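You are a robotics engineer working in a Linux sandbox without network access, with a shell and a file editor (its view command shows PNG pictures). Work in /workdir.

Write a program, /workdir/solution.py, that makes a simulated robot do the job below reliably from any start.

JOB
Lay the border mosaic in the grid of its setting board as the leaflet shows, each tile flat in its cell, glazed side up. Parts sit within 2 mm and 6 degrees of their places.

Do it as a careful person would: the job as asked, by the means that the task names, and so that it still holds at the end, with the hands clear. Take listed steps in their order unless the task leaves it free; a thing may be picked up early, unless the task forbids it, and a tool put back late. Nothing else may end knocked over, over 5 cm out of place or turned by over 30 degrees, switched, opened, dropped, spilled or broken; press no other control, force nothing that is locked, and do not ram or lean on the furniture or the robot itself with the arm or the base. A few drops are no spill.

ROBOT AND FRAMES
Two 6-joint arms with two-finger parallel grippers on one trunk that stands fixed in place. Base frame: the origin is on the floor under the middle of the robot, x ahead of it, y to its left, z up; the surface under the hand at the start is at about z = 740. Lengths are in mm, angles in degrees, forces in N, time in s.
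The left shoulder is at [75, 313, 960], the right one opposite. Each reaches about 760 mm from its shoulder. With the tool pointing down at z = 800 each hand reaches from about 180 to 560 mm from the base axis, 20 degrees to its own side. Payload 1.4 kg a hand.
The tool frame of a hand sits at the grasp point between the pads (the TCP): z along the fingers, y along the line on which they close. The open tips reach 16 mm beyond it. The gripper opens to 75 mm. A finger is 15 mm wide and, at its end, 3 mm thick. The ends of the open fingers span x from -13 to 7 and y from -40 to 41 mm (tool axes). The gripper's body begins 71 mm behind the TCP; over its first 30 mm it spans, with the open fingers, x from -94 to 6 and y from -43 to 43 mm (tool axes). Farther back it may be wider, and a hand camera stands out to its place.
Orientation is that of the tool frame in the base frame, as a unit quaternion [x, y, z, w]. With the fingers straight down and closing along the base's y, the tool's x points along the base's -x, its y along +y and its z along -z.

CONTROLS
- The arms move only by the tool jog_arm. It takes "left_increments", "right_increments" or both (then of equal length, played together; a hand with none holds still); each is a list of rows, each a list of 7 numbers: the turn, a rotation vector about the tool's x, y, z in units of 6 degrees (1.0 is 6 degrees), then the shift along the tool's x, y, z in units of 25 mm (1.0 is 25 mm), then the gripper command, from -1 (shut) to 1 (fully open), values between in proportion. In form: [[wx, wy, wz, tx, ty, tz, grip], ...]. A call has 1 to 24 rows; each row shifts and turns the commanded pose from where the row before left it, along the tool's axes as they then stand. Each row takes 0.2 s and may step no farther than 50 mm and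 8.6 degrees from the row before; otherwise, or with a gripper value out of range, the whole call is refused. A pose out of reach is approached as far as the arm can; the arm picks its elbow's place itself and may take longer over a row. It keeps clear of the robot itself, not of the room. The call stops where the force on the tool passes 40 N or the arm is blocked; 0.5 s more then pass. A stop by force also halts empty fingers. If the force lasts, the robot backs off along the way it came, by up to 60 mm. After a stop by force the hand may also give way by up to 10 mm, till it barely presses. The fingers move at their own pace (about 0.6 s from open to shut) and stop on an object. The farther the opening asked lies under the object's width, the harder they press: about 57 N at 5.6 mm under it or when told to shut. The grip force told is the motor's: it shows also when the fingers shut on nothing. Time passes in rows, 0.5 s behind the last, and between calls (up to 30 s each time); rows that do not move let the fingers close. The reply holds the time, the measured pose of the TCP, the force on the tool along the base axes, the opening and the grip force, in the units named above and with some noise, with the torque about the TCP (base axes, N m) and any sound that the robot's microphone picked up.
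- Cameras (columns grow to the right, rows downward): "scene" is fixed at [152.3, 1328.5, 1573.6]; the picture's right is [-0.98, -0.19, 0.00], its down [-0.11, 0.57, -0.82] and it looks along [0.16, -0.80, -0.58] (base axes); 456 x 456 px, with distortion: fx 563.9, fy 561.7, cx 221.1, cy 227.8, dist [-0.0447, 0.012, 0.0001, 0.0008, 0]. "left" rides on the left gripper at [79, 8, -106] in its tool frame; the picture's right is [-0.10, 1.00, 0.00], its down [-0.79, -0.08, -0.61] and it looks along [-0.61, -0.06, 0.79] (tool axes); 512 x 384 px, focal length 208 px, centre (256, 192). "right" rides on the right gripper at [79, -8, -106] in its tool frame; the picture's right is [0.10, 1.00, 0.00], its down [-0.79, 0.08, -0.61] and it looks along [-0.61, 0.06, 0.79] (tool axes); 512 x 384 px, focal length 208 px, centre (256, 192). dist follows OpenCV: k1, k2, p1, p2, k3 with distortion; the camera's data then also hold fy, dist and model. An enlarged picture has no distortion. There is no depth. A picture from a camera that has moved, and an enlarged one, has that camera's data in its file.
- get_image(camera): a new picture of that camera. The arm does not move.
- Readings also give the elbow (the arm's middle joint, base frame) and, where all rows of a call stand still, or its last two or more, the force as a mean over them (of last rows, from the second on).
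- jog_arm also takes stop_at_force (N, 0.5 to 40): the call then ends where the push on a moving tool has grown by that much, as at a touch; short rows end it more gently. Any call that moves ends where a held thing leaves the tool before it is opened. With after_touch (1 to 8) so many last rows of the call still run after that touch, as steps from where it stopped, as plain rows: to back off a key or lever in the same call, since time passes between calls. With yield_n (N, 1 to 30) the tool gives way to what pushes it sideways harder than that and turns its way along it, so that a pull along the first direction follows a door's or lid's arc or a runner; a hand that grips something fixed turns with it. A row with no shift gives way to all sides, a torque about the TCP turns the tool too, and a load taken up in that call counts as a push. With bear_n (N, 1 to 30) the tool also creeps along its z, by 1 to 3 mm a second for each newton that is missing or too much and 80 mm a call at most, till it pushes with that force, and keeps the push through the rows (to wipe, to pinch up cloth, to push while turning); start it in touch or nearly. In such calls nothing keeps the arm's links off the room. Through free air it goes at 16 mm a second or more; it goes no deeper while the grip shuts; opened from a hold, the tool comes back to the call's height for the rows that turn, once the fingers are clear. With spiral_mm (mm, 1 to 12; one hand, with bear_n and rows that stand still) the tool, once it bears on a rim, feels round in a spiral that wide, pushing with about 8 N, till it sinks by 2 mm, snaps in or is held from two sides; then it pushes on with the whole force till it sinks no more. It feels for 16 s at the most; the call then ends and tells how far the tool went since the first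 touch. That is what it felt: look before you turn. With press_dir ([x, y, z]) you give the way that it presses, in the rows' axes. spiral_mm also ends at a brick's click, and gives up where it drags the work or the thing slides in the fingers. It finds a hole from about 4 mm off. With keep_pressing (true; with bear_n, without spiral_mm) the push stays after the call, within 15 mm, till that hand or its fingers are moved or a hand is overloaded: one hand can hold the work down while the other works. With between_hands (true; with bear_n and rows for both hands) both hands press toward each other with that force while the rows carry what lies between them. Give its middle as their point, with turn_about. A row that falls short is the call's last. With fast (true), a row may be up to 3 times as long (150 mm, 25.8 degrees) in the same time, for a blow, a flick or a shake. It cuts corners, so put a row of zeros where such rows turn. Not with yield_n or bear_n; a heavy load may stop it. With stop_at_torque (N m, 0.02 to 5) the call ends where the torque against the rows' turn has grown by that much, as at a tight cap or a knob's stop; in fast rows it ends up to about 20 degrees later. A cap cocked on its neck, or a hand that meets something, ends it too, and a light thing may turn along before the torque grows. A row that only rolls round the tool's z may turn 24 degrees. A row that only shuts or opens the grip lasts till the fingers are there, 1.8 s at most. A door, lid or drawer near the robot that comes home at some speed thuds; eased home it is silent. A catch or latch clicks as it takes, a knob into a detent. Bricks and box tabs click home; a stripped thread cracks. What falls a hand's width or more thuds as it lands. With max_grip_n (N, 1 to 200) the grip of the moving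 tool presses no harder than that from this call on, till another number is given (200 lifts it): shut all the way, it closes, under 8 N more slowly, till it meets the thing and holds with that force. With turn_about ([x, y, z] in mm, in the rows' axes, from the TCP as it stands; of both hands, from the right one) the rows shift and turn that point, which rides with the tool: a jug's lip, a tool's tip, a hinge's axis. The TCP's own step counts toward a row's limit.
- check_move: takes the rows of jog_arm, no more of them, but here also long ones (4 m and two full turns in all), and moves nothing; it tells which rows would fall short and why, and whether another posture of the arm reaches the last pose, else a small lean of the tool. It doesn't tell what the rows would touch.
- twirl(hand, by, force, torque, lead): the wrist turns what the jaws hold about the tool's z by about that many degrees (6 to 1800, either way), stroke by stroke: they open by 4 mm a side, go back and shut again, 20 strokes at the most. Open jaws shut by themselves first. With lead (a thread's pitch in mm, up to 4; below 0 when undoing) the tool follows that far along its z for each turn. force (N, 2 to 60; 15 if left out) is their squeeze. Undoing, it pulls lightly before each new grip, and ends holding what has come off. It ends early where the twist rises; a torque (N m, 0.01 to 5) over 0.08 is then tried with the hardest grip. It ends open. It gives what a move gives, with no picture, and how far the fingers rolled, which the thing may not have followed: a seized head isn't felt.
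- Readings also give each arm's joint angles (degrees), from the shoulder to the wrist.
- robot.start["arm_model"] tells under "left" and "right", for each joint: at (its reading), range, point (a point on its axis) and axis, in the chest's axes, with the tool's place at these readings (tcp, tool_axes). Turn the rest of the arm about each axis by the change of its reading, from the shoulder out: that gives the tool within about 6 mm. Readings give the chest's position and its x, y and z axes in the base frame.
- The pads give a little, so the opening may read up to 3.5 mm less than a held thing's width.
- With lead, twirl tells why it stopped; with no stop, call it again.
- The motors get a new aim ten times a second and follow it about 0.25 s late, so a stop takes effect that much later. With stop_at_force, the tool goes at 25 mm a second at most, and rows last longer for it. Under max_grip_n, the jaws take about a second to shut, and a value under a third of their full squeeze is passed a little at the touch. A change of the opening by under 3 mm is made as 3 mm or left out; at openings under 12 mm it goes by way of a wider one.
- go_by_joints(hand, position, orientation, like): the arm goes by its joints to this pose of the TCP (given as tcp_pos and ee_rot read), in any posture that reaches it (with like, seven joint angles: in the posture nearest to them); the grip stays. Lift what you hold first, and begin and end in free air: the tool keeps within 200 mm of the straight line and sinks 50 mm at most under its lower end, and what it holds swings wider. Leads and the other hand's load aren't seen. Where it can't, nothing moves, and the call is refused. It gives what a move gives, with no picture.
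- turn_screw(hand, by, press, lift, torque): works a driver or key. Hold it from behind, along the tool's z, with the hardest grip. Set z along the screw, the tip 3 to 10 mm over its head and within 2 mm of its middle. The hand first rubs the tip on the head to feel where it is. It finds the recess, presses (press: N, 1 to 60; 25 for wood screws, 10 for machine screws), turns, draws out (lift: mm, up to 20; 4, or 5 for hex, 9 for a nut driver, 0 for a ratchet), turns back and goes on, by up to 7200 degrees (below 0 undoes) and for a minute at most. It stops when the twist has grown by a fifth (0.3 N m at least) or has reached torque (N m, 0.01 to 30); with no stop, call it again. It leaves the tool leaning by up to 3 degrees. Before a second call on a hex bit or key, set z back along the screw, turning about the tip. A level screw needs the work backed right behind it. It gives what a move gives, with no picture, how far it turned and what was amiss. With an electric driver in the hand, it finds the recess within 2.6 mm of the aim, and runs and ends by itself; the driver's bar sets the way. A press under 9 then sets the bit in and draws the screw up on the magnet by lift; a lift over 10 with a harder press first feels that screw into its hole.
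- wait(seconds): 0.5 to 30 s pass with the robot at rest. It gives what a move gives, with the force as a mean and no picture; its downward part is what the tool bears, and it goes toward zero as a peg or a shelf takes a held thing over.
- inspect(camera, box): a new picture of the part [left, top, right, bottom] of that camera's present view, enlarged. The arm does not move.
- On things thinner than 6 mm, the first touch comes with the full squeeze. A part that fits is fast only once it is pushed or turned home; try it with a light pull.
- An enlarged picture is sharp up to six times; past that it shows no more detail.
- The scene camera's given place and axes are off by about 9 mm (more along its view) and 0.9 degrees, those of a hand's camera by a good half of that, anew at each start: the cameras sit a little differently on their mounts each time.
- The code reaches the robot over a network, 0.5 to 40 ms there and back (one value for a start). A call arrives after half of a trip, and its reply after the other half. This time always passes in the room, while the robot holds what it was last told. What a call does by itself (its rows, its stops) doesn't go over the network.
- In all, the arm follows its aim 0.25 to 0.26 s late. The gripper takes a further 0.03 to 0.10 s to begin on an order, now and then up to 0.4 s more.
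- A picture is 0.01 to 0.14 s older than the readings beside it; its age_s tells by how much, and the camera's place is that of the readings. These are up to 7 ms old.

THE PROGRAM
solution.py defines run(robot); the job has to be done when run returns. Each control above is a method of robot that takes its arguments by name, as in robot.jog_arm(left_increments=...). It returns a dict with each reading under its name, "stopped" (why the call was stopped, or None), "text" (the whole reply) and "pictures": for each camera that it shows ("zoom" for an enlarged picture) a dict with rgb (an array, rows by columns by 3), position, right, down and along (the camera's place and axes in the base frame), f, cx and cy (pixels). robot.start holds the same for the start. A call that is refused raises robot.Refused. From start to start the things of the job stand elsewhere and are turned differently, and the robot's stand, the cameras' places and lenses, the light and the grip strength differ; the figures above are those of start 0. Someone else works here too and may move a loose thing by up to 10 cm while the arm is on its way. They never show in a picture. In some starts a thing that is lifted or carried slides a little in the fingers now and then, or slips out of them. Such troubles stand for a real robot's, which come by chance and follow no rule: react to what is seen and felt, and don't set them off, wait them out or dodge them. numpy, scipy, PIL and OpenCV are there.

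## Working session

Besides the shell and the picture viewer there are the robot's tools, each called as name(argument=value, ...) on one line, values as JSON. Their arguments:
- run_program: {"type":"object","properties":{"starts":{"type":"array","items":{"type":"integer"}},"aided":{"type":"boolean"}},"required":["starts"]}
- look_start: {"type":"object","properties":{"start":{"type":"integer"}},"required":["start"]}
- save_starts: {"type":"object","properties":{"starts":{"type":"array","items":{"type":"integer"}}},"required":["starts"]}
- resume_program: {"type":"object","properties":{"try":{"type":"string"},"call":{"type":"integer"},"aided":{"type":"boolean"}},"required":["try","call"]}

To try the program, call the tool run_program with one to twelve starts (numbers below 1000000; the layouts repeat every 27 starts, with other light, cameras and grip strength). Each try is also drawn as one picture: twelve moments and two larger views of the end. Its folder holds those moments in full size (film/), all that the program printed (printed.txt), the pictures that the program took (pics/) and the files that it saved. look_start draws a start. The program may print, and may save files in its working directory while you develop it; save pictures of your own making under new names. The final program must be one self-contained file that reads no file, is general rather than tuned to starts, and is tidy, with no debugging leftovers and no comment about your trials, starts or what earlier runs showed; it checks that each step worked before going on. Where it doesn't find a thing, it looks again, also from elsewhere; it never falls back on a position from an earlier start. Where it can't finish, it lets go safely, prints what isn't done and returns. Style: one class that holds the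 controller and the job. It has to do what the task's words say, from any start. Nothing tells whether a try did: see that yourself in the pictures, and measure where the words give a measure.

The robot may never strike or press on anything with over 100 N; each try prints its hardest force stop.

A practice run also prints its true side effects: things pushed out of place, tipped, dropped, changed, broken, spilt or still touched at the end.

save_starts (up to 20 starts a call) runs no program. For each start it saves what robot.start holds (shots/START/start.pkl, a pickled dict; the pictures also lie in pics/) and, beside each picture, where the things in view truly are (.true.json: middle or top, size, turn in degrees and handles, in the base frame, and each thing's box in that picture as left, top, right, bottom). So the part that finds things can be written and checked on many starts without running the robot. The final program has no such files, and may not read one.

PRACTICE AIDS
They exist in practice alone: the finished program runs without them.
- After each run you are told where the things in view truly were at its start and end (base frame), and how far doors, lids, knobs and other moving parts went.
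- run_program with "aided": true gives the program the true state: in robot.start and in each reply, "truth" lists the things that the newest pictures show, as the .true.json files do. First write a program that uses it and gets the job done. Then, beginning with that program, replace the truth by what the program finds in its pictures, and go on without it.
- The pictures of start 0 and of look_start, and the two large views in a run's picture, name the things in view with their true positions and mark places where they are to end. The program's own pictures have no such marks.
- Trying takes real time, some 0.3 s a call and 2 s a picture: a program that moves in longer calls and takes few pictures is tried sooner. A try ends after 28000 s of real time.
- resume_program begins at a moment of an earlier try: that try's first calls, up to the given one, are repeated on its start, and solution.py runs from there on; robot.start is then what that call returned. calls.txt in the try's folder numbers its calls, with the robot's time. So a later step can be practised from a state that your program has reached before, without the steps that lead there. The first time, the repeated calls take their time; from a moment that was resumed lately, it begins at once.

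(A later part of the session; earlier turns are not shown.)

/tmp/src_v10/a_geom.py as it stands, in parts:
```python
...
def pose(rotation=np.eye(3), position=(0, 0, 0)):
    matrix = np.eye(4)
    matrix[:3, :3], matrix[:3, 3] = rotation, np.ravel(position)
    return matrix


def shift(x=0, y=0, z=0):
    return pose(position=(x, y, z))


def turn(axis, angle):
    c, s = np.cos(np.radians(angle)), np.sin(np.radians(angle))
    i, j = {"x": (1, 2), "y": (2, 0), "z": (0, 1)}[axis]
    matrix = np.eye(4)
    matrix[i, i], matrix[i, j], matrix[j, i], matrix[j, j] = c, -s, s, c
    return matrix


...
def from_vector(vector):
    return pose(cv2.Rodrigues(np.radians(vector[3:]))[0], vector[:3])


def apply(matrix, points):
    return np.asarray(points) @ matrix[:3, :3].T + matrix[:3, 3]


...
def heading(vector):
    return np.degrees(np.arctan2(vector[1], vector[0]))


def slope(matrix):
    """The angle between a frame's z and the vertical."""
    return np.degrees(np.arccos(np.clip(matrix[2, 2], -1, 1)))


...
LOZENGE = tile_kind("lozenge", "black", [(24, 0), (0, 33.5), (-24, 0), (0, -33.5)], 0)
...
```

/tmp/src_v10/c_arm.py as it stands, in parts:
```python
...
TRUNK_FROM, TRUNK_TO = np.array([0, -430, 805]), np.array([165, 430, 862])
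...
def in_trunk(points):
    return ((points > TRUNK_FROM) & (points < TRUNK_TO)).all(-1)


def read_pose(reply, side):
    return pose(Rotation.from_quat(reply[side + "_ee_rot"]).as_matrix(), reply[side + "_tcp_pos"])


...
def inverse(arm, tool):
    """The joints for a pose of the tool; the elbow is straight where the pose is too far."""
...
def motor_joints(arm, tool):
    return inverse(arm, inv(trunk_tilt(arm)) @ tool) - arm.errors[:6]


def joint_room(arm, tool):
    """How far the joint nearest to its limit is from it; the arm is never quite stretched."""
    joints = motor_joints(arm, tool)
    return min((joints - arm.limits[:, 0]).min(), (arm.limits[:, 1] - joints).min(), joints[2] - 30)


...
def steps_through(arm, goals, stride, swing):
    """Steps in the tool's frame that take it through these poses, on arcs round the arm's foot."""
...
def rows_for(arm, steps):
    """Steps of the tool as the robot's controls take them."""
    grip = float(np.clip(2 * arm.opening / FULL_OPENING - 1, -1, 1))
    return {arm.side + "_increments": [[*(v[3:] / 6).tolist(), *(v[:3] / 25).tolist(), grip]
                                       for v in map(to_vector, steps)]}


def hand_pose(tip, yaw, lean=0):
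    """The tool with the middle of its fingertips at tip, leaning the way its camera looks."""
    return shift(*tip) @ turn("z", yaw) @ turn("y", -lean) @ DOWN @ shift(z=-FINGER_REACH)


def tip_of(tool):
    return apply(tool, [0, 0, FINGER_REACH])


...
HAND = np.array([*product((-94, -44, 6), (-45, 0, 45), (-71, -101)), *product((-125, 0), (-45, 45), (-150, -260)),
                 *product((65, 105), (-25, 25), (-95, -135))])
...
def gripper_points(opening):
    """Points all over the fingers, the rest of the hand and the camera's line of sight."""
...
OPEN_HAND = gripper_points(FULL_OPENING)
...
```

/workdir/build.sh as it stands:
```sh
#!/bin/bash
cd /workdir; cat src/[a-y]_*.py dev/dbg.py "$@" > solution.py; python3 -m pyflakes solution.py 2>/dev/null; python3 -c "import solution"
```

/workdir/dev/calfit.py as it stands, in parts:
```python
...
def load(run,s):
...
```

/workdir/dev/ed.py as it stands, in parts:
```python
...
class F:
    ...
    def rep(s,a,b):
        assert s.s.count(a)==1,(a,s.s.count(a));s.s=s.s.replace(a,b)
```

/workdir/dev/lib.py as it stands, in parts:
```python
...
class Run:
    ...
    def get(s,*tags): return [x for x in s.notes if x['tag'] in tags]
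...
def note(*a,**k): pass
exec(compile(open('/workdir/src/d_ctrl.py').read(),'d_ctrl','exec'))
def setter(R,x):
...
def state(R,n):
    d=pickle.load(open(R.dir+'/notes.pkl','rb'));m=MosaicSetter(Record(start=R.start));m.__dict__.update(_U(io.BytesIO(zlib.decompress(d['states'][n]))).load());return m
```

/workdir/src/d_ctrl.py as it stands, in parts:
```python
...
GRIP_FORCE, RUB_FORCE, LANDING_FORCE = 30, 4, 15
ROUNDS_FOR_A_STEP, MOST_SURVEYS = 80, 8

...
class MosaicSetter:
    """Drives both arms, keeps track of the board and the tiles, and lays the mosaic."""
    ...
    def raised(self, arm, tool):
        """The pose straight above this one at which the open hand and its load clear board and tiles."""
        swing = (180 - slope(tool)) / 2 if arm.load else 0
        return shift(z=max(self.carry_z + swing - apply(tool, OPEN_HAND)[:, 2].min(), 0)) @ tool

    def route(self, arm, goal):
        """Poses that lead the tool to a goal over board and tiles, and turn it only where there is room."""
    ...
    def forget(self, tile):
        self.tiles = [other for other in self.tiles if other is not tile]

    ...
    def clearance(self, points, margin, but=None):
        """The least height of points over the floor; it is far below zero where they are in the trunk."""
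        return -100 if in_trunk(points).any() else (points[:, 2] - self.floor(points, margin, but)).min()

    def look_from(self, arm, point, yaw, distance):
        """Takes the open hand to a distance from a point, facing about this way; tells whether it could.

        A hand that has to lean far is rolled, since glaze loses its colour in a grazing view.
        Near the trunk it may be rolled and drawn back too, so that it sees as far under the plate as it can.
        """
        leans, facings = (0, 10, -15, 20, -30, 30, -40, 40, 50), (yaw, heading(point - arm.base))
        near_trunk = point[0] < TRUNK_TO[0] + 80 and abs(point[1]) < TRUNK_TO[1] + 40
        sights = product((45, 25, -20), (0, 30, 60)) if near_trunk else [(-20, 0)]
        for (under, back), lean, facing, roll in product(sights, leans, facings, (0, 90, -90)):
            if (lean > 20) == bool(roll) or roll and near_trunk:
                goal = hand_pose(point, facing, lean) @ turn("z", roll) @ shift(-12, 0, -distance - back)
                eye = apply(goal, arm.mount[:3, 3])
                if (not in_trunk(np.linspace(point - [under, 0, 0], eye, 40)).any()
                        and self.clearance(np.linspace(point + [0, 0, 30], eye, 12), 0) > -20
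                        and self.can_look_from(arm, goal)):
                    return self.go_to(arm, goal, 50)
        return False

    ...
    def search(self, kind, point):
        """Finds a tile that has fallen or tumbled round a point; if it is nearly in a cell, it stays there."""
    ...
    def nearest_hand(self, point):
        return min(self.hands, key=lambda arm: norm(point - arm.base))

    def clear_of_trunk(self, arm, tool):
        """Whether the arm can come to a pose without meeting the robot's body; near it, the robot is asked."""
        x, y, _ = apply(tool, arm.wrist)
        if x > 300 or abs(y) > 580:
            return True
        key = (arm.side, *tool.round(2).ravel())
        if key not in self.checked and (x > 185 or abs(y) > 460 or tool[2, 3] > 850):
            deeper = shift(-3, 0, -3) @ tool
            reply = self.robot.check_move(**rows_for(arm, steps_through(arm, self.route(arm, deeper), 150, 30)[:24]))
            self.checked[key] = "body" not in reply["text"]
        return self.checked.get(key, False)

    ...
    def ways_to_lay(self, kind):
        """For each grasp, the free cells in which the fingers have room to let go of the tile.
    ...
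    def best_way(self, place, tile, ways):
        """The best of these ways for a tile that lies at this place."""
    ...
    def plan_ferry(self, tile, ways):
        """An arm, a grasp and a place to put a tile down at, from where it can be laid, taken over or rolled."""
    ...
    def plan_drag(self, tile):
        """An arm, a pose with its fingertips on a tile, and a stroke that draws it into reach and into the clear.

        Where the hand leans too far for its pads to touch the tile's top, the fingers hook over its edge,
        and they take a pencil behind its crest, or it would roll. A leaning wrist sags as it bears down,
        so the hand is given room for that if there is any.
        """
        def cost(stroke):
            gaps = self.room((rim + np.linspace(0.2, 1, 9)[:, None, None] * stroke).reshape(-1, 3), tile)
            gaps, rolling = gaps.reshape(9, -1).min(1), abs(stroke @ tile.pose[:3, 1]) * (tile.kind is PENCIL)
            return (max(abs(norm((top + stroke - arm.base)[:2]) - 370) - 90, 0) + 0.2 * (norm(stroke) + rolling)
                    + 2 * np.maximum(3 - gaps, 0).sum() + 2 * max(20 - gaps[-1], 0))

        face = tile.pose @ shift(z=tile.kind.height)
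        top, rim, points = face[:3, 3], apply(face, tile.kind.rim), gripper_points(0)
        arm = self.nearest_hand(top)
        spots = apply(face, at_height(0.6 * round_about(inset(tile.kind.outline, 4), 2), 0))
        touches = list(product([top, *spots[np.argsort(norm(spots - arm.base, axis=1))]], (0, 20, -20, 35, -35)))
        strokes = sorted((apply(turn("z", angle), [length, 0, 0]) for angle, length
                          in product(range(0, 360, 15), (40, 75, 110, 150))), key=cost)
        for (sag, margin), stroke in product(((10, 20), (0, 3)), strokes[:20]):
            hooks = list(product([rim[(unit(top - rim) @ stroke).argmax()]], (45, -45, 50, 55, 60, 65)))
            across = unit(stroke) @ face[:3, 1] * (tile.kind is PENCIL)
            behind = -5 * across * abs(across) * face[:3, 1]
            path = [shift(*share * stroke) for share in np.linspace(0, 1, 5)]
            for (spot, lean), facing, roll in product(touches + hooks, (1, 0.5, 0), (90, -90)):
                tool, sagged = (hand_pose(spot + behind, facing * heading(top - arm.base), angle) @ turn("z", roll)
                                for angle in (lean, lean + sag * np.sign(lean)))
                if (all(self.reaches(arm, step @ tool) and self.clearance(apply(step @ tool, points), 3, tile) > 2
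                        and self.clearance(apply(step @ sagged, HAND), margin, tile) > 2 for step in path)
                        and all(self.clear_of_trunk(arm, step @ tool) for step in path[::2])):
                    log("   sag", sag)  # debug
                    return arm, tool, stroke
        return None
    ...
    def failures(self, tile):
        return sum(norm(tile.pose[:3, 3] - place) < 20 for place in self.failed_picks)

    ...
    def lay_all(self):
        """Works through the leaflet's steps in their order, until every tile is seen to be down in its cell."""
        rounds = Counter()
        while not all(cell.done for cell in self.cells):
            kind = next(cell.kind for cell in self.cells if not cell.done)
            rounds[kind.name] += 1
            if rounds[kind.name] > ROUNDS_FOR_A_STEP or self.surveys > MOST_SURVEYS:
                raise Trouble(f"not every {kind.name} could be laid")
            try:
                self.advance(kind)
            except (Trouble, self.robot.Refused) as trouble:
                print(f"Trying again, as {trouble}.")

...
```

```bash
cd /workdir; cat > /tmp/e.py <<'E'
exec(open('/workdir/dev/lib.py').read())
R=Run(sys.argv[1]);a,b=int(sys.argv[2]),int(sys.argv[3]);side='left';arm=R.arms[side];arm.errors=R.get('map')[0]['errors'][0]
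read=None
for x in R.get('call'):
    r=x['reply']
    rows=x['args'].get(side+'_increments')
    if a<=x['n']<=b and rows and x['name'] in('check_move','jog_arm'):
        T=read.copy();P=[]
        for row in rows:
            T=T@from_vector(np.r_[np.array(row[3:6])*25,np.array(row[:3])*6]);P.append(T)
        import re
        t=r['text'];m=re.search(r'short: rows? ([\d, to-]+).*?\(row (\d+): ([^;]*); short by ([\d.]+)',t)
        s=''
        if m:
            k=int(m.group(2))-1;Q=P[k]
            s=f"rows {m.group(1)}/{len(rows)} {m.group(3)[-12:]} by {m.group(4)} at tip {tip_of(Q).round()} wrist {apply(Q,arm.wrist).round()} j {inverse(arm,Q).round()}"
        elif 'short' in t: s=t[:300]
        print(x['n'],x['name'][:3],'grip',round(rows[-1][6],1),'end tip',tip_of(T).round(),'lean',round(180-slope(T)),'wrist',apply(T,arm.wrist).round(),'cam',apply(T,arm.mount[:3,3]).round(),s)
    if side+'_tcp_pos' in r: read=read_pose(r,side)
E
python3 /tmp/e.py 040_start70 160 222 | cut -c1-260 | head -64; python3 /tmp/e.py 040_start70 350 385 | cut -c1-260 | tail -14
```

```text
161 che grip 1.0 end tip [176. 413. 745.] lean 33 wrist [282. 440. 898.] cam [183. 514. 841.] rows 1, 2 /2 robot's body by 21.0 at tip [177. 413. 814.] wrist [282. 439. 967.] j [ 32.  22. 125.  65.  -3. -83.]
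162 che grip 1.0 end tip [170. 414. 744.] lean 33 wrist [222. 507. 899.] cam [265. 390. 844.] rows 9, 10 /10 robot's body by 33.0 at tip [170. 413. 814.] wrist [223. 506. 968.] j [ 52.  22. 125.  65.   8.  81.]
163 che grip 1.0 end tip [172. 414. 745.] lean 34 wrist [256. 482. 898.] cam [253. 357. 843.] rows 8, 9 /9 robot's body by 31.0 at tip [173. 413. 815.] wrist [257. 481. 968.] j [ 43.  23. 124.  64.  15.  71.]
164 che grip 1.0 end tip [175. 413. 746.] lean 35 wrist [280. 446. 898.] cam [231. 331. 844.] rows 7, 8 /8 robot's body by 27.0 at tip [175. 413. 816.] wrist [280. 445. 967.] j [ 33.  21. 126.  61.  21.  60.]
165 che grip 1.0 end tip [173. 404. 745.] lean 33 wrist [278. 430. 897.] cam [179. 505. 841.] rows 1, 2 /2 robot's body by 26.0 at tip [173. 403. 814.] wrist [278. 430. 967.] j [ 31.  21. 128.  64.  -4. -82.]
166 che grip 1.0 end tip [175. 402. 745.] lean 33 wrist [284. 388. 897.] cam [218. 493. 841.] rows 1, 2 /2 robot's body by 28.0 at tip [175. 401. 815.] wrist [284. 388. 967.] j [ 21.  19. 131.  63.   3. -92.]
167 che grip 1.0 end tip [168. 404. 745.] lean 34 wrist [252. 472. 898.] cam [250. 347. 843.] rows 8, 9 /9 robot's body by 37.0 at tip [169. 403. 815.] wrist [253. 471. 968.] j [ 42.  21. 127.  63.  14.  71.]
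168 che grip 1.0 end tip [171. 403. 746.] lean 34 wrist [276. 436. 898.] cam [227. 321. 844.] rows 7, 8 /8 robot's body by 31.0 at tip [171. 403. 815.] wrist [276. 436. 967.] j [ 32.  20. 128.  60.  21.  61.]
169 che grip 1.0 end tip [168. 412. 745.] lean 33 wrist [273. 438. 898.] cam [174. 512. 841.] rows 1, 2 /2 robot's body by 31.0 at tip [168. 411. 814.] wrist [273. 437. 967.] j [ 33.  21. 128.  64.  -3. -84.]
170 che grip 1.0 end tip [163. 412. 745.] lean 34 wrist [248. 480. 898.] cam [245. 355. 843.] rows 9, 10 /10 robot's body by 42.0 at tip [164. 411. 815.] wrist [248. 479. 968.] j [ 44.  21. 126.  63.  16.  70.]
171 che grip 1.0 end tip [166. 411. 746.] lean 35 wrist [271. 444. 898.] cam [222. 329. 844.] rows 7, 8 /8 robot's body by 38.0 at tip [166. 411. 816.] wrist [271. 443. 967.] j [ 34.  20. 128.  60.  22.  59.]
172 che grip 1.0 end tip [161. 419. 746.] lean 35 wrist [266. 452. 898.] cam [218. 337. 844.] rows 8, 9 /9 robot's body by 37.0 at tip [161. 419. 816.] wrist [267. 451. 968.] j [ 36.  20. 128.  59.  23.  57.]
173 che grip 1.0 end tip [181. 405. 744.] lean 33 wrist [286. 432. 897.] cam [188. 506. 841.] rows 1, 2 /2 robot's body by 16.0 at tip [182. 405. 814.] wrist [287. 431. 967.] j [ 30.  22. 125.  65.  -4. -82.]
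174 che grip 1.0 end tip [184. 403. 745.] lean 33 wrist [293. 390. 897.] cam [227. 495. 841.] rows 1, 2 /2 robot's body by 16.0 at tip [184. 403. 815.] wrist [293. 390. 967.] j [ 21.  20. 129.  64.   2. -92.]
175 che grip 1.0 end tip [177. 406. 745.] lean 34 wrist [261. 474. 898.] cam [258. 349. 843.] rows 8, 9 /9 robot's body by 25.0 at tip [178. 405. 814.] wrist [262. 473. 968.] j [ 41.  22. 125.  64.  14.  72.]
176 che grip 1.0 end tip [180. 405. 746.] lean 34 wrist [284. 438. 898.] cam [236. 323. 844.] rows 7, 8 /8 robot's body by 20.0 at tip [180. 405. 815.] wrist [285. 438. 967.] j [ 31.  21. 126.  61.  20.  61.]
177 che grip 1.0 end tip [171. 421. 745.] lean 33 wrist [277. 447. 898.] cam [178. 522. 841.] rows 1, 2 /2 robot's body by 24.0 at tip [172. 421. 814.] wrist [277. 447. 967.] j [ 34.  22. 125.  65.  -2. -85.]
178 che grip 1.0 end tip [165. 422. 745.] lean 33 wrist [217. 515. 899.] cam [260. 398. 844.] rows 9, 10 /10 robot's body by 36.0 at tip [165. 421. 814.] wrist [218. 514. 968.] j [ 53.  23. 124.  65.   9.  79.]
179 che grip 1.0 end tip [167. 422. 745.] lean 34 wrist [252. 489. 898.] cam [249. 365. 843.] rows 8, 9 /9 robot's body by 35.0 at tip [168. 421. 815.] wrist [252. 489. 968.] j [ 44.  23. 124.  64.  16.  69.]
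180 che grip 1.0 end tip [170. 421. 746.] lean 35 wrist [275. 454. 898.] cam [226. 338. 844.] rows 7, 8 /8 robot's body by 31.0 at tip [170. 420. 816.] wrist [275. 453. 967.] j [ 35.  21. 126.  60.  22.  58.]
181 che grip 1.0 end tip [192. 407. 747.] lean 17 wrist [264. 406. 920.] cam [177. 490. 859.] rows 1, 2 /2 robot's body by 7.0 at tip [192. 407. 808.] wrist [264. 405. 980.] j [ 27.  10. 136.  51.  -3. -78.]
182 che grip 1.0 end tip [188. 408. 747.] lean 20 wrist [251. 441. 921.] cam [217. 326. 856.] rows 7, 8 /8 robot's body by 15.0 at tip [188. 408. 808.] wrist [251. 441. 981.] j [ 36.  10. 135.  49.  14.  53.]
183 che grip 1.0 end tip [190. 407. 744.] lean 33 wrist [295. 434. 897.] cam [196. 508. 841.] rows 1, 2 /2 robot's body by 4.0 at tip [191. 407. 814.] wrist [296. 433. 967.] j [ 29.  24. 123.  65.  -5. -81.]
184 che grip 1.0 end tip [184. 408. 744.] lean 33 wrist [236. 501. 898.] cam [279. 384. 844.] rows 9, 10 /10 robot's body by 17.0 at tip [184. 407. 814.] wrist [236. 500. 968.] j [ 49.  23. 124.  65.   7.  83.]
185 che grip 1.0 end tip [192. 405. 745.] lean 33 wrist [301. 392. 897.] cam [236. 497. 841.] rows 1, 2 /2 robot's body by 5.0 at tip [193. 405. 815.] wrist [302. 391. 967.] j [ 21.  22. 126.  65.   2. -92.]
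186 che grip 1.0 end tip [186. 408. 745.] lean 34 wrist [270. 476. 898.] cam [267. 351. 843.] rows 8, 9 /9 robot's body by 14.0 at tip [187. 407. 814.] wrist [270. 475. 967.] j [ 40.  24. 123.  65.  13.  73.]
187 che grip 1.0 end tip [188. 407. 746.] lean 34 wrist [293. 440. 898.] cam [245. 325. 843.] rows 7, 8 /8 robot's body by 9.0 at tip [189. 406. 815.] wrist [293. 439. 967.] j [ 31.  23. 124.  62.  20.  62.]
188 che grip 1.0 end tip [187. 415. 748.] lean 18 wrist [259. 413. 920.] cam [172. 498. 859.] rows 1, 2 /2 robot's body by 13.0 at tip [187. 415. 808.] wrist [260. 413. 981.] j [ 29.  10. 136.  52.  -2. -80.]
189 che grip 1.0 end tip [181. 417. 747.] lean 19 wrist [226. 469. 921.] cam [237. 350. 856.] rows 8, 9 /9 robot's body by 27.0 at tip [181. 416. 807.] wrist [226. 469. 981.] j [ 45.  11. 135.  51.  11.  65.]
190 che grip 1.0 end tip [183. 416. 748.] lean 20 wrist [246. 449. 921.] cam [212. 334. 856.] rows 7, 8 /8 robot's body by 22.0 at tip [183. 416. 808.] wrist [247. 448. 981.] j [ 38.  10. 135.  48.  15.  51.]
191 che grip 1.0 end tip [185. 415. 745.] lean 33 wrist [290. 441. 897.] cam [191. 516. 841.] rows 1, 2 /2 robot's body by 10.0 at tip [186. 415. 814.] wrist [291. 441. 967.] j [ 31.  24. 123.  66.  -4. -83.]
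192 che grip 1.0 end tip [179. 416. 744.] lean 33 wrist [231. 509. 899.] cam [274. 392. 844.] rows 9, 10 /10 robot's body by 23.0 at tip [179. 415. 814.] wrist [232. 508. 968.] j [ 50.  23. 123.  66.   8.  82.]
193 che grip 1.0 end tip [188. 413. 745.] lean 33 wrist [297. 399. 897.] cam [231. 505. 842.] rows 1, 2 /2 robot's body by 11.0 at tip [188. 413. 815.] wrist [297. 399. 967.] j [ 23.  22. 127.  65.   3. -93.]
194 che grip 1.0 end tip [181. 416. 745.] lean 34 wrist [265. 484. 898.] cam [262. 359. 843.] rows 8, 9 /9 robot's body by 20.0 at tip [182. 415. 815.] wrist [266. 483. 968.] j [ 42.  24. 122.  65.  14.  71.]
195 che grip 1.0 end tip [183. 415. 746.] lean 34 wrist [288. 448. 898.] cam [240. 333. 844.] rows 7, 8 /8 robot's body by 16.0 at tip [184. 414. 815.] wrist [289. 447. 967.] j [ 33.  23. 124.  62.  21.  60.]
196 che grip 1.0 end tip [180. 423. 745.] lean 33 wrist [286. 449. 898.] cam [187. 524. 841.] rows 1, 2 /2 robot's body by 15.0 at tip [181. 423. 814.] wrist [286. 449. 967.] j [ 33.  24. 123.  66.  -2. -84.]
197 che grip 1.0 end tip [174. 424. 745.] lean 33 wrist [226. 516. 899.] cam [269. 399. 844.] rows 9, 10 /10 robot's body by 26.0 at tip [174. 423. 814.] wrist [227. 516. 968.] j [ 52.  24. 123.  66.   9.  80.]
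198 che grip 1.0 end tip [176. 423. 745.] lean 34 wrist [260. 491. 898.] cam [257. 367. 843.] rows 8, 9 /9 robot's body by 25.0 at tip [177. 423. 815.] wrist [261. 491. 968.] j [ 43.  24. 122.  65.  15.  70.]
199 che grip 1.0 end tip [178. 423. 746.] lean 35 wrist [284. 455. 898.] cam [235. 340. 844.] rows 7, 8 /8 robot's body by 22.0 at tip [179. 422. 816.] wrist [284. 455. 967.] j [ 35.  22. 124.  61.  22.  59.]
200 che grip 1.0 end tip [179. 411. 745.] lean 33 wrist [288. 397. 897.] cam [222. 503. 842.] rows 1, 2 /2 robot's body by 21.0 at tip [179. 411. 815.] wrist [288. 397. 967.] j [ 23.  20. 129.  64.   4. -93.]
201 che grip 1.0 end tip [170. 410. 745.] lean 33 wrist [279. 396. 897.] cam [214. 501. 842.] rows 1, 2 /2 robot's body by 31.0 at tip [171. 409. 815.] wrist [280. 395. 967.] j [ 23.  19. 131.  63.   4. -94.]
202 che grip 1.0 end tip [165. 418. 746.] lean 33 wrist [275. 403. 897.] cam [209. 509. 842.] rows 1, 2 /2 robot's body by 35.0 at tip [166. 417. 815.] wrist [275. 403. 967.] j [ 26.  18. 131.  63.   5. -95.]
203 che grip 1.0 end tip [174. 419. 746.] lean 33 wrist [283. 405. 897.] cam [217. 511. 842.] rows 1, 2 /2 robot's body by 27.0 at tip [174. 419. 815.] wrist [284. 405. 967.] j [ 25.  20. 129.  64.   5. -95.]
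204 che grip 1.0 end tip [193. 406. 748.] lean 18 wrist [262. 377. 920.] cam [211. 488. 860.] rows 1, 2 /2 robot's body by 10.0 at tip [194. 406. 808.] wrist [262. 377. 980.] j [ 21.   7. 139.  51.   2. -92.]
205 che grip 1.0 end tip [183. 421. 746.] lean 33 wrist [292. 407. 897.] cam [226. 513. 842.] rows 1, 2 /2 robot's body by 15.0 at tip [183. 421. 815.] wrist [292. 407. 967.] j [ 25.  21. 127.  65.   5. -95.]
206 che grip 1.0 end tip [188. 414. 748.] lean 18 wrist [258. 385. 920.] cam [206. 496. 860.] rows 1, 2 /2 robot's body by 15.0 at tip [189. 414. 809.] wrist [258. 385. 980.] j [ 23.   7. 139.  51.   3. -94.]
207 che grip 1.0 end tip [181. 409. 746.] lean 34 wrist [279. 356. 897.] cam [255. 478. 842.] rows 4, 5 /5 robot's body by 21.0 at tip [181. 409. 816.] wrist [279. 356. 967.] j [  14.   16.  135.   61.   11. -104.]
208 che grip 1.0 end tip [177. 399. 746.] lean 33 wrist [275. 346. 897.] cam [251. 469. 842.] rows 4, 5 /5 robot's body by 26.0 at tip [177. 399. 816.] wrist [275. 346. 967.] j [  12.   15.  136.   61.    9. -102.]
209 che grip 1.0 end tip [172. 407. 746.] lean 34 wrist [270. 354. 897.] cam [247. 476. 842.] rows 4, 5 /5 robot's body by 32.0 at tip [173. 407. 816.] wrist [270. 354. 967.] j [  14.   14.  137.   61.   11. -104.]
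210 che grip 1.0 end tip [186. 401. 746.] lean 33 wrist [283. 348. 897.] cam [260. 470. 842.] rows 4, 5 /5 robot's body by 15.0 at tip [186. 401. 816.] wrist [284. 348. 967.] j [  12.   17.  134.   62.    9. -102.]
211 che grip 1.0 end tip [194. 403. 746.] lean 33 wrist [292. 350. 897.] cam [269. 472. 842.] rows 4, 5 /5 robot's body by 4.0 at tip [195. 403. 816.] wrist [292. 350. 967.] j [  12.   18.  132.   62.    9. -102.]
212 che grip 1.0 end tip [190. 411. 746.] lean 33 wrist [287. 358. 897.] cam [264. 480. 842.] rows 4, 5 /5 robot's body by 9.0 at tip [190. 411. 816.] wrist [288. 358. 967.] j [  14.   18.  132.   62.   11. -104.]
213 che grip 1.0 end tip [167. 415. 747.] lean 34 wrist [265. 362. 897.] cam [242. 484. 843.] rows 5, 6 /6 robot's body by 37.0 at tip [168. 415. 816.] wrist [266. 362. 967.] j [  17.   14.  137.   60.   12. -106.]
214 che grip 1.0 end tip [176. 417. 747.] lean 34 wrist [274. 364. 897.] cam [250. 486. 843.] rows 4, 5 /5 robot's body by 28.0 at tip [176. 417. 816.] wrist [274. 364. 967.] j [  17.   15.  135.   61.   12. -106.]
215 che grip 1.0 end tip [185. 419. 747.] lean 34 wrist [283. 366. 897.] cam [259. 488. 843.] rows 4, 5 /5 robot's body by 16.0 at tip [185. 419. 816.] wrist [283. 366. 967.] j [  16.   17.  133.   62.   12. -106.]
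216 che grip 1.0 end tip [195. 404. 749.] lean 19 wrist [250. 351. 920.] cam [242. 473. 861.] rows 4, 5 /5 robot's body by 9.0 at tip [195. 404. 809.] wrist [250. 351. 980.] j [  15.    3.  144.   50.    7. -106.]
217 che grip 1.0 end tip [190. 412. 749.] lean 19 wrist [246. 359. 920.] cam [237. 481. 861.] rows 4, 5 /5 robot's body by 15.0 at tip [190. 412. 810.] wrist [246. 359. 981.] j [  18.    3.  144.   50.    8. -109.]
218 che grip 1.0 end tip [173. 393. 743.] lean 43 wrist [297. 436. 876.] cam [191. 505. 825.] rows 1, 2 /2 robot's body by 23.0 at tip [174. 393. 817.] wrist [298. 436. 951.] j [ 30.  30. 121.  72.  -6. -83.]
219 che grip 1.0 end tip [167. 394. 743.] lean 43 wrist [238. 504. 877.] cam [274. 381. 831.] rows 9, 10 /10 robot's body by 27.0 at tip [168. 393. 818.] wrist [238. 503. 952.] j [ 49.  29. 122.  72.   7.  84.]
220 jog grip 0.1 end tip [179. 391. 776.] lean 43 wrist [311. 386. 909.] cam [237. 488. 858.] time_s: 189.9
left_tcp_pos: [204.5, 407.9, 837.7]
left_ee_rot: [0.512, 0.793, -0.272, -0.186]
left_contact_force: [-1.1, -0.7, 0.6]
left_moment: [0.02, -0.05, 0.03]
376 che grip 1.0 end tip [188. 410. 747.] lean 20 wrist [251. 442. 921.] cam [217. 327. 856.] rows 7, 8 /8 robot's body by 13.0 at tip [189. 409. 808.] wrist [252. 442. 981.] j [ 36.  10. 135.  49.  14.  53.]
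377 che grip 1.0 end tip [191. 409. 744.] lean 33 wrist [295. 435. 897.] cam [197. 510. 841.] 
378 che grip 1.0 end tip [189. 485. 746.] lean 33 wrist [296. 511. 898.] cam [196. 586. 843.] 
379 jog grip 0.1 end tip [194. 408. 777.] lean 33 wrist [299. 435. 931.] cam [200. 509. 874.] time_s: 218.8
left_tcp_pos: [201.6, 417.2, 794.2]
left_ee_rot: [0.409, 0.869, -0.248, -0.125]
left_contact_force: [2.2, 1.2, -1.4]
left_moment: [-0.04, 0.05, 0.05]
left_width: 50.1
left_grasp_force: 0.1
left_joint angles: [-29.8, 29.9, 0.0, 123.4, 58.6, 85.7, -81.5]
left_elbow: [191.0, 374.9, 1188.8
384 jog grip -1.0 end tip [195. 411. 780.] lean 32 wrist [299. 437. 934.] cam [201. 511. 877.] 
385 jog grip -1.0 end tip [193. 404. 751.] lean 33 wrist [299. 425. 904.] cam [205. 505. 848.] 
```

```bash
cd /workdir; cat > dev/e41.py <<'E'
def main(robot):
    import re
    m=MosaicSetter(robot);arm=m.arms[0];arm.errors=np.zeros(14)
    for y,z in ((400,752),(400,782),(180,752)):
      for lean in (-20,-35,-45,-55):
        out=[]
        for roll,opening in product((90,-90,0),(0,40,75)):
            arm.opening=opening
            f=lambda x,z:hand_pose([x,y,z],0,lean)@turn('z',roll)
            goals=[f(330,830),f(330,z),f(260,z),f(200,z),f(160,z),f(120,z)]
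            steps=steps_through(arm,goals,150,30)
            t=robot.check_move(**rows_for(arm,steps[:24]))['text']
            T=arm.read;P=[]
            for s in steps: T=T@s;P.append(T)
            g=re.search(r'\(row (\d+): ([^;]*); short by ([\d.]+)',t)
            out.append(f"{roll}/{opening}: {tip_of(P[int(g.group(1))-1])[0]+float(g.group(3)):.0f}{'' if 'body' in g.group(2) else '?'}" if g else f'{roll}/{opening}: ok')
        print(y,z,lean,'  '.join(out))
E
./build.sh dev/e41.py
```

```text
(no output)
```

run_program(starts=[70], aided=true)

```text
start 70: the program ran to its end; ended at 1 s after 108 calls; force stops 0; side effects: none; picture: runs/041_start70/film.png
truly, at the start (base frame, mm): wide bar tile middle [256.0, -79.0, 745.0], turned 86.0 degrees; lozenge tile middle [522.0, 139.0, 745.0], turned -119.0 degrees; narrow bar tile middle [467.0, 392.0, 745.0], turned -65.0 degrees; narrow bar tile middle [210.0, 81.0, 745.0], turned -145.0 degrees; corner tile middle [329.0, 60.0, 745.0], turned -43.0 degrees; corner tile middle [376.0, 1.0, 745.0], turned 22.0 degrees; corner tile middle [419.0, 559.0, 745.0], turned -110.0 degrees; corner tile middle [522.0, 785.0, 745.0], turned 162.0 degrees; pencil tile middle [526.0, 301.0, 747.0], turned 92.0 degrees; pencil tile middle [562.0, -46.0, 747.0], turned 39.0 degrees; wide bar tile middle [430.0, 478.0, 745.0], turned 19.0 degrees; lozenge tile middle [185.0, 407.0, 745.0], turned 69.0 degrees; narrow bar tile middle [241.0, -119.0, 745.0], turned -95.0 degrees; narrow bar tile middle [447.0, -146.0, 745.0], turned 123.0 degrees; corner tile middle [345.0, 733.0, 745.0], turned 52.0 degrees; corner tile middle [245.0, 630.0, 745.0], turned 103.0 degrees
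truly, at the end (base frame, mm): wide bar tile middle [256.0, -79.0, 745.0], turned 86.0 degrees; lozenge tile middle [522.0, 139.0, 745.0], turned -119.0 degrees; narrow bar tile middle [467.0, 392.0, 745.0], turned -65.0 degrees; narrow bar tile middle [210.0, 81.0, 745.0], turned -145.0 degrees; corner tile middle [329.0, 60.0, 745.0], turned -43.0 degrees; corner tile middle [376.0, 1.0, 745.0], turned 22.0 degrees; corner tile middle [419.0, 559.0, 745.0], turned -110.0 degrees; corner tile middle [522.0, 785.0, 745.0], turned 162.0 degrees; pencil tile middle [526.0, 301.0, 747.0], turned 92.0 degrees; pencil tile middle [562.0, -46.0, 747.0], turned 39.0 degrees; wide bar tile middle [430.0, 478.0, 745.0], turned 19.0 degrees; lozenge tile middle [185.0, 407.0, 745.0], turned 69.0 degrees; narrow bar tile middle [241.0, -119.0, 745.0], turned -95.0 degrees; narrow bar tile middle [447.0, -146.0, 745.0], turned 123.0 degrees; corner tile middle [345.0, 733.0, 745.0], turned 52.0 degrees; corner tile middle [245.0, 630.0, 745.0], turned 103.0 degrees
400 752 -20 90/0: 200  90/40: 200  90/75: 200  -90/0: 200  -90/40: 200  -90/75: 200  0/0: 156  0/40: 156  0/75: 156
400 752 -35 90/0: 191  90/40: 191  90/75: 191  -90/0: 191  -90/40: 191  -90/75: 191  0/0: 143  0/40: 143  0/75: 143
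400 752 -45 90/0: 186  90/40: 186  90/75: 186  -90/0: 186  -90/40: 186  -90/75: 186  0/0: 133  0/40: 133  0/75: 133
400 752 -55 90/0: 182  90/40: 182  90/75: 182  -90/0: 182  -90/40: 182  -90/75: 182  0/0: ok  0/40: ok  0/75: ok
400 782 -20 90/0: 202  90/40: 202  90/75: 202  -90/0: 202  -90/40: 202  -90/75: 202  0/0: 167  0/40: 167  0/75: 167
400 782 -35 90/0: 197  90/40: 197  90/75: 197  -90/0: 197  -90/40: 197  -90/75: 197  0/0: 164  0/40: 164  0/75: 164
400 782 -45 90/0: 193  90/40: 193  90/75: 193  -90/0: 193  -90/40: 193  -90/75: 193  0/0: 163  0/40: 163  0/75: 163
400 782 -55 90/0: 188  90/40: 188  90/75: 188  -90/0: 188  -90/40: 188  -90/75: 188  0/0: 159  0/40: 159  0/75: 159
180 752 -20 90/0: 200  90/40: 200  90/75: 200  -90/0: 200  -90/40: 200  -90/75: 200  0/0: 157  0/40: 157  0/75: 157
180 752 -35 90/0: 190  90/40: 190  90/75: 190  -90/0: 190  -90/40: 190  -90/75: 190  0/0: 143  0/40: 143  0/75: 143
180 752 -45 90/0: 186  90/40: 186  90/75: 186  -90/0: 186  -90/40: 186  -90/75: 186  0/0: 132  0/40: 132  0/75: 132
180 752 -55 90/0: 179  90/40: 179  90/75: 179  -90/0: 182  -90/40: 182  -90/75: 182  0/0: ok  0/40: ok  0/75: ok
calls 108 sim 0 real 37 cpu 1
```

```bash
cd /workdir; cp -r src /tmp/src_v11; cat > /tmp/ed1.py <<'E'
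exec(open('dev/ed.py').read())
with F('src/c_arm.py') as f:
    f.rep('''def read_pose(reply, side):''','''def near_trunk(point):
    return point[0] < TRUNK_TO[0] + 80 and abs(point[1]) < TRUNK_TO[1] + 40


def read_pose(reply, side):''')
with F('src/d_ctrl.py') as f:
    f.rep('''        """The pose straight above this one at which the open hand and its load clear board and tiles."""
        swing = (180 - slope(tool)) / 2 if arm.load else 0
        return shift(z=max(self.carry_z + swing - apply(tool, OPEN_HAND)[:, 2].min(), 0)) @ tool
''','''        """The pose above this one at which the open hand and its load clear board, tiles and the trunk's plate."""
        swing = (180 - slope(tool)) / 2 if arm.load else 0
        tool = shift(z=max(self.carry_z + swing - apply(tool, OPEN_HAND)[:, 2].min(), 0)) @ tool
        points = apply(shift(-8) @ tool, OPEN_HAND)
        return shift((TRUNK_TO[0] - points[in_trunk(points), 0]).max(initial=0)) @ tool
''')
    f.rep('''        near_trunk = point[0] < TRUNK_TO[0] + 80 and abs(point[1]) < TRUNK_TO[1] + 40
        sights = product((45, 25, -20), (0, 30, 60)) if near_trunk else [(-20, 0)]''','''        sights = product((45, 25, -20), (0, 30, 60)) if near_trunk(point) else [(-20, 0)]''')
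    f.rep("or roll and near_trunk:","or roll and near_trunk(point):")
    f.rep('''        if x > 300 or abs(y) > 580:
            return True''','''        if (x > 300 or abs(y) > 580) and not near_trunk(tip_of(tool)):
            return True''')
    f.rep('''            reply = self.robot.check_move(**rows_for(arm, steps_through(arm, self.route(arm, deeper), 150, 30)[:24]))
''','''            route = self.route(arm, shift(z=np.clip(self.carry_z - tip_of(tool)[2], 0, 20)) @ deeper) + [deeper]
            reply = self.robot.check_move(**rows_for(arm, steps_through(arm, route, 150, 30)[:24]))
''')
    f.rep('''        so the hand is given room for that if there is any.
''','''        so the hand is given room for that if there is any. The hand is rolled, save to get under the trunk's plate.
''')
    f.rep('''        arm = self.nearest_hand(top)
        spots = apply(face''','''        arm, rolls = self.nearest_hand(top), (0,) if near_trunk(top + [40, 0, 0]) else (90, -90)
        spots = apply(face''')
    f.rep("product(touches + hooks, (1, 0.5, 0), (90, -90))","product(touches + hooks, (1, 0.5, 0), rolls)")
E
python3 /tmp/ed1.py; cat > /tmp/f.py <<'E'
exec(open('/workdir/dev/lib.py').read())
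R=Run('040_start70');d=pickle.load(open(R.dir+'/notes.pkl','rb'));print(sorted(d['states']))
n=[k for k in sorted(d['states']) if 140<k<=160][-1];m=state(R,n);L=m.arms[0]
cnt=[0]
def cot(arm,tool):
    cnt[0]+=1
    x,y,_=apply(tool,arm.wrist)
    if not (x>185 or abs(y)>460): return False
    P=np.r_[apply(tool,OPEN_HAND[:-4]),apply(shift(z=20)@tool,OPEN_HAND[:-4])]
    return not in_trunk(P).any()
m.clear_of_trunk=cot
m.tiles=[t for t in m.tiles if t.kind is not LOZENGE]
for xy,a in (((172,402),73),((172,402),20),((172,402),120),((160,380),20),((175,300),0),((170,150),45),((150,400),73),((195,380),73),((200,300),0)):
    t=Record(kind=LOZENGE,pose=shift(*xy,m.table_z)@turn('z',a),range=200);m.tiles.append(t);ways=m.ways_to_lay(LOZENGE);t0=time.time();cnt[0]=0
    w=m.best_way(t.pose,t,ways);print(xy,a,'way',w and (w.grasp.lean,w.grasp.height,heading(-(t.pose@w.grasp.pose)[:,0]).round()),cnt)
    if not w:
        p=m.plan_ferry(t,ways);print('  ferry',p and (p[1].lean,heading(-(t.pose@p[1].pose)[:,0]).round(),p[2][:3,3]),cnt)
    p=m.plan_drag(t);print('  drag',p and (180-slope(p[1]),heading(-p[1][:,0]).round(),tip_of(p[1]),p[2],tip_of(m.raised(L,p[1]))),time.time()-t0,cnt);m.forget(t)
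E
python3 /tmp/f.py
```

```text
[116, 147, 156, 221, 285, 350, 393]
(172, 402) 73 way None [0]
  ferry None [0]
  drag (np.float64(19.99999999999997), np.float64(42.0), array([185.8 , 397.78, 754.02]), array([  0., 150.,   0.]), array([203.77, 397.78, 799.07])) 0.22855234146118164 [3]
(172, 402) 20 way None [0]
  ferry None [2]
  drag (np.float64(19.99999999999997), np.float64(42.0), array([181.72, 405.54, 754.02]), array([ 38.82, 144.89,   0.  ]), array([181.72, 405.54, 799.07])) 0.2330923080444336 [5]
(172, 402) 120 way None [0]
  ferry None [2]
  drag (np.float64(19.99999999999997), np.float64(42.0), array([184.5 , 409.22, 754.02]), array([ 38.82, 144.89,   0.  ]), array([184.5 , 409.22, 799.07])) 0.22852277755737305 [5]
(160, 380) 20 way None [0]
  ferry None [0]
  drag None 1.616194248199463 [0]
(175, 300) 0 way None [0]
  ferry None [0]
  drag None 1.9847781658172607 [0]
(170, 150) 45 way None [0]
  ferry None [0]
  drag (np.float64(35.0), np.float64(-27.0), array([180.21, 139.79, 754.02]), array([ 77.78, -77.78,   0.  ]), array([194.38, 139.79, 800.46])) 1.2563560009002686 [7]
(150, 400) 73 way None [0]
  ferry None [0]
  drag (np.float64(35.0), np.float64(48.0), array([163.8 , 395.78, 754.02]), array([ 38.82, 144.89,   0.  ]), array([205.59, 395.78, 800.46])) 0.8978686332702637 [3]
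(195, 380) 73 way None [0]
  ferry None [0]
  drag (np.float64(19.99999999999997), np.float64(31.0), array([186.59, 377.17, 754.02]), array([  0., 150.,   0.]), array([197.39, 377.17, 799.07])) 0.3923499584197998 [3]
(200, 300) 0 way None [0]
  ferry None [0]
  drag (np.float64(19.99999999999997), np.float64(-0.0), array([189.66, 300.  , 754.02]), array([  -0., -150.,    0.]), array([189.66, 300.  , 799.07])) 1.0102286338806152 [3]
```

```bash
cd /workdir; sed -i 's/(0,) if near_trunk(top + \[40, 0, 0\]) else (90, -90)/(0, 90, -90) if near_trunk(top + [40, 0, 0]) else (90, -90)/' src/d_ctrl.py; cat >> /tmp/f.py <<'E'
pts=gripper_points(0)
for xy in ((172,380),(188,300),(175,300),(160,400)):
  for lean in (-20,-28,-35,-40):
    for fac in (1,.5,0):
        p=np.array([*xy,m.table_z+11]);T=hand_pose(p,fac*heading(p-L.base),lean)
        print(xy,lean,fac,'room',round(joint_room(L,T)),round(joint_room(L,shift(z=45)@T)),'clear',round(m.clearance(apply(T,pts),3)),round(m.clearance(apply(T,HAND),3)),motor_joints(L,T).round())
print(L.limits)
E
python3 /tmp/f.py | tail -75
```

```text
(172, 402) 120 way None [0]
  ferry None [2]
  drag (np.float64(19.99999999999997), np.float64(42.0), array([184.5 , 409.22, 754.02]), array([ 38.82, 144.89,   0.  ]), array([184.5 , 409.22, 799.07])) 0.5170824527740479 [43]
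(160, 380) 20 way None [0]
  ferry None [0]
  drag None 10.54792833328247 [966]
(175, 300) 0 way None [0]
  ferry None [0]
  drag None 21.15942883491516 [2682]
(170, 150) 45 way None [0]
  ferry None [0]
  drag (np.float64(35.0), np.float64(-27.0), array([180.21, 139.79, 754.02]), array([ 77.78, -77.78,   0.  ]), array([194.38, 139.79, 800.46])) 5.567939043045044 [306]
(150, 400) 73 way None [0]
  ferry None [0]
  drag (np.float64(35.0), np.float64(48.0), array([163.8 , 395.78, 754.02]), array([ 38.82, 144.89,   0.  ]), array([205.59, 395.78, 800.46])) 3.440742015838623 [185]
(195, 380) 73 way None [0]
  ferry None [0]
  drag (np.float64(35.0), np.float64(90.0), array([195.  , 380.  , 754.02]), array([-38.82, 144.89,   0.  ]), array([206.18, 380.  , 820.25])) 0.27324628829956055 [10]
(200, 300) 0 way None [0]
  ferry None [0]
  drag (np.float64(35.0), np.float64(-90.0), array([200.  , 300.  , 754.02]), array([  -0., -150.,    0.]), array([206.18, 300.  , 820.25])) 8.54199767112732 [1515]
(172, 380) -20 1 room 39 41 clear -100 35 [ 35.  27. 136.  35.   2.  -1.]
(172, 380) -20 0.5 room 38 40 clear -100 28 [ 27.  27. 137.  34.   6. -11.]
(172, 380) -20 0 room 36 38 clear -100 28 [ 19.  25. 139.  32.   9. -20.]
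(172, 380) -28 1 room 46 36 clear 6 18 [ 35.  35. 128.  42.   2.  -1.]
(172, 380) -28 0.5 room 46 37 clear -100 11 [ 26.  35. 129.  42.   7.  -9.]
(172, 380) -28 0 room 43 38 clear -100 11 [ 18.  33. 132.  39.  11. -18.]
(172, 380) -35 1 room 39 30 clear -2 2 [ 35.  42. 122.  49.   2.  -1.]
(172, 380) -35 0.5 room 40 31 clear -6 -4 [ 26.  42. 123.  48.   7.  -8.]
(172, 380) -35 0 room 42 33 clear -6 -4 [ 17.  40. 126.  46.  12. -16.]
(172, 380) -40 1 room 34 27 clear -9 -9 [ 35.  47. 117.  54.   2.  -1.]
(172, 380) -40 0.5 room 35 27 clear -15 -15 [ 25.  47. 118.  53.   8.  -8.]
(172, 380) -40 0 room 38 30 clear -15 -15 [ 16.  45. 121.  50.  13. -14.]
(188, 300) -20 1 room 37 39 clear 5 35 [ -1.  26. 138.  34.   2.  -1.]
(188, 300) -20 0.5 room 37 39 clear 5 35 [ -1.  26. 138.  34.   2.  -1.]
(188, 300) -20 0 room 37 39 clear 5 35 [ -1.  26. 138.  34.   2.  -1.]
(188, 300) -28 1 room 44 37 clear -1 18 [ -1.  34. 131.  41.   2.  -1.]
(188, 300) -28 0.5 room 44 37 clear -1 18 [ -1.  34. 131.  41.   2.  -1.]
(188, 300) -28 0 room 44 37 clear -1 18 [ -1.  34. 131.  41.   2.  -1.]
(188, 300) -35 1 room 41 32 clear -7 2 [ -1.  41. 124.  47.   2.  -1.]
(188, 300) -35 0.5 room 41 32 clear -7 2 [ -1.  41. 124.  47.   2.  -1.]
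(188, 300) -35 0 room 41 32 clear -7 2 [ -1.  41. 124.  47.   2.  -1.]
(188, 300) -40 1 room 36 28 clear -12 -9 [ -1.  46. 120.  52.   2.  -1.]
(188, 300) -40 0.5 room 36 28 clear -12 -9 [ -1.  46. 120.  52.   2.  -1.]
(188, 300) -40 0 room 36 28 clear -12 -9 [ -1.  46. 120.  52.   2.  -1.]
(175, 300) -20 1 room 33 35 clear -100 35 [ -1.  24. 142.  32.   2.  -1.]
(175, 300) -20 0.5 room 33 35 clear -100 35 [ -1.  24. 142.  32.   2.  -1.]
(175, 300) -20 0 room 33 35 clear -100 35 [ -1.  24. 142.  32.   2.  -1.]
(175, 300) -28 1 room 41 38 clear 6 18 [ -1.  32. 134.  39.   2.  -1.]
(175, 300) -28 0.5 room 41 38 clear 6 18 [ -1.  32. 134.  39.   2.  -1.]
(175, 300) -28 0 room 41 38 clear 6 18 [ -1.  32. 134.  39.   2.  -1.]
(175, 300) -35 1 room 43 33 clear -2 2 [ -1.  40. 128.  45.   2.  -1.]
(175, 300) -35 0.5 room 43 33 clear -2 2 [ -1.  40. 128.  45.   2.  -1.]
(175, 300) -35 0 room 43 33 clear -2 2 [ -1.  40. 128.  45.   2.  -1.]
(175, 300) -40 1 room 38 30 clear -9 -9 [ -1.  45. 123.  50.   2.  -1.]
(175, 300) -40 0.5 room 38 30 clear -9 -9 [ -1.  45. 123.  50.   2.  -1.]
(175, 300) -40 0 room 38 30 clear -9 -9 [ -1.  45. 123.  50.   2.  -1.]
(160, 400) -20 1 room 40 42 clear -100 39 [ 44.  27. 135.  35.   3.  -1.]
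(160, 400) -20 0.5 room 39 41 clear -100 35 [ 35.  27. 136.  34.   7. -13.]
(160, 400) -20 0 room 35 37 clear -100 35 [ 25.  25. 140.  31.  11. -26.]
(160, 400) -28 1 room 45 35 clear -100 22 [ 44.  35. 127.  43.   3.  -1.]
(160, 400) -28 0.5 room 46 37 clear -100 18 [ 34.  35. 129.  42.   8. -12.]
(160, 400) -28 0 room 42 40 clear -100 18 [ 23.  33. 133.  38.  13. -23.]
(160, 400) -35 1 room 38 30 clear -100 6 [ 44.  42. 121.  50.   3.  -1.]
(160, 400) -35 0.5 room 40 31 clear -100 2 [ 33.  42. 122.  48.   9. -10.]
(160, 400) -35 0 room 44 35 clear -100 2 [ 22.  40. 127.  44.  15. -20.]
(160, 400) -40 1 room 34 26 clear -5 -5 [ 44.  47. 116.  54.   3.  -1.]
(160, 400) -40 0.5 room 35 27 clear -9 -9 [ 32.  47. 118.  53.   9.  -9.]
(160, 400) -40 0 room 39 31 clear -15 -15 [ 21.  45. 123.  49.  16. -18.]
[[-173.  148.]
 [ -88.  118.]
 [   2.  175.]
 [ -88.   88.]
 [ -88.   88.]
 [-118.  118.]]
```

```bash
cd /workdir; cat > /tmp/ed2.py <<'E'
exec(open('dev/ed.py').read())
with F('src/d_ctrl.py') as f:
    f.rep('''        touches = list(product([top, *spots[np.argsort(norm(spots - arm.base, axis=1))]], (0, 20, -20, 35, -35)))''',
'''        spots = [top, *spots[np.argsort(norm(spots - arm.base, axis=1))]]
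        touches = list(product(spots, (0, 20, -20, -28, 35, -35)))''')
    f.rep('''        key = (arm.side, *tool.round(2).ravel())
        if key not in self.checked and (x > 185 or abs(y) > 460 or tool[2, 3] > 850):
            deeper = shift(-3, 0, -3) @ tool
            route = self.route(arm, shift(z=np.clip(self.carry_z - tip_of(tool)[2], 0, 20)) @ deeper) + [deeper]
''','''        key, deeper = (arm.side, *tool.round(2).ravel()), shift(-3, 0, -3) @ tool
        hopeless = x < 185 and abs(y) < 460 and tool[2, 3] < 850 or in_trunk(apply(shift(5) @ tool, OPEN_HAND)).any()
        if key not in self.checked and len(self.checked) < MOST_CHECKS and not hopeless:
            route = self.route(arm, shift(z=np.clip(self.carry_z - tip_of(tool)[2], 0, 20)) @ deeper) + [deeper]
''')
    f.rep("ROUNDS_FOR_A_STEP, MOST_SURVEYS = 80, 8","ROUNDS_FOR_A_STEP, MOST_SURVEYS, MOST_FAILURES, MOST_CHECKS = 80, 8, 12, 300")
    f.rep('''            if rounds[kind.name] > ROUNDS_FOR_A_STEP or self.surveys > MOST_SURVEYS:
''','''            if (rounds[kind.name] > ROUNDS_FOR_A_STEP or self.surveys > MOST_SURVEYS
                    or any(self.failures(tile) > MOST_FAILURES for tile in self.tiles)):
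''')
E
python3 /tmp/ed2.py; sed -i '/^pts=gripper/,$d' /tmp/f.py; python3 - <<'E'
s=open('/tmp/f.py').read()
s=s.replace("    cnt[0]+=1\n","").replace("    P=np.r_","    if in_trunk(apply(shift(5) @ tool, OPEN_HAND)).any(): return False\n    cnt[0]+=1\n    P=np.r_")
open('/tmp/f.py','w').write(s)
E
python3 /tmp/f.py; for r in runs/03[0-8]_*; do echo $r $(grep -c check_move $r/calls.txt) $(wc -l < $r/calls.txt); done; ./build.sh dev/e39.py; cat dev/e39.py
```

```text
[116, 147, 156, 221, 285, 350, 393]
(172, 402) 73 way None [0]
  ferry None [0]
  drag (np.float64(19.99999999999997), np.float64(42.0), array([185.8 , 397.78, 754.02]), array([  0., 150.,   0.]), array([203.77, 397.78, 799.07])) 0.5648448467254639 [3]
(172, 402) 20 way None [0]
  ferry None [2]
  drag (np.float64(19.99999999999997), np.float64(42.0), array([181.72, 405.54, 754.02]), array([ 38.82, 144.89,   0.  ]), array([181.72, 405.54, 799.07])) 0.7681057453155518 [5]
(172, 402) 120 way None [0]
  ferry None [2]
  drag (np.float64(19.99999999999997), np.float64(42.0), array([184.5 , 409.22, 754.02]), array([ 38.82, 144.89,   0.  ]), array([184.5 , 409.22, 799.07])) 0.750591516494751 [5]
(160, 380) 20 way None [0]
  ferry None [0]
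  drag None 13.520925521850586 [0]
(175, 300) 0 way None [0]
  ferry None [0]
  drag (np.float64(28.0), np.float64(-0.0), array([175.  , 300.  , 754.02]), array([  0., 150.,   0.]), array([176.92, 300.  , 799.84])) 16.72292137145996 [111]
(170, 150) 45 way None [0]
  ferry None [0]
  drag (np.float64(28.0), np.float64(-27.0), array([177.31, 157.31, 754.02]), array([ 106.07, -106.07,    0.  ]), array([195.  , 157.31, 799.84])) 7.128155469894409 [3]
(150, 400) 73 way None [0]
  ferry None [0]
  drag (np.float64(35.0), np.float64(48.0), array([163.8 , 395.78, 754.02]), array([ 38.82, 144.89,   0.  ]), array([205.59, 395.78, 800.46])) 4.0430262088775635 [3]
(195, 380) 73 way None [0]
  ferry None [0]
  drag (np.float64(35.0), np.float64(90.0), array([195.  , 380.  , 754.02]), array([-38.82, 144.89,   0.  ]), array([206.18, 380.  , 820.25])) 0.2906510829925537 [8]
(200, 300) 0 way None [0]
  ferry None [0]
  drag (np.float64(28.0), np.float64(-90.0), array([200.  , 300.  , 754.02]), array([  -0., -150.,    0.]), array([208.76, 300.  , 816.04])) 12.075134038925171 [1878]
runs/030_start14 56 1416
runs/030_start15 4 965
runs/032_start34 3 94
runs/032_start35 2 92
runs/032_start42 1 34
runs/032_start54 5 97
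runs/036_start37 16 127
runs/036_start41 5 108
runs/036_start42 0 91
runs/036_start85 2 128
runs/036_start89 2 89
runs/036_start96 0 89
runs/037_start41 77 1673
runs/037_start42 13 1741
runs/038_start16 214 2260
runs/038_start17 29 1788
def main(robot):
    m=MosaicSetter(robot);m.prepare()
    for _ in range(14):
        if all(c.tile is not None for c in m.cells[:2]) or SPY.n>480: break
        try: m.advance(LOZENGE)
        except (Trouble,robot.Refused) as e: pass
    for l in LINES:
        if any(k in l for k in('survey','TILE','DRAG','FERRY','TROUBLE','FOUND','SEARCH','LAID')): print(l[:130])
```

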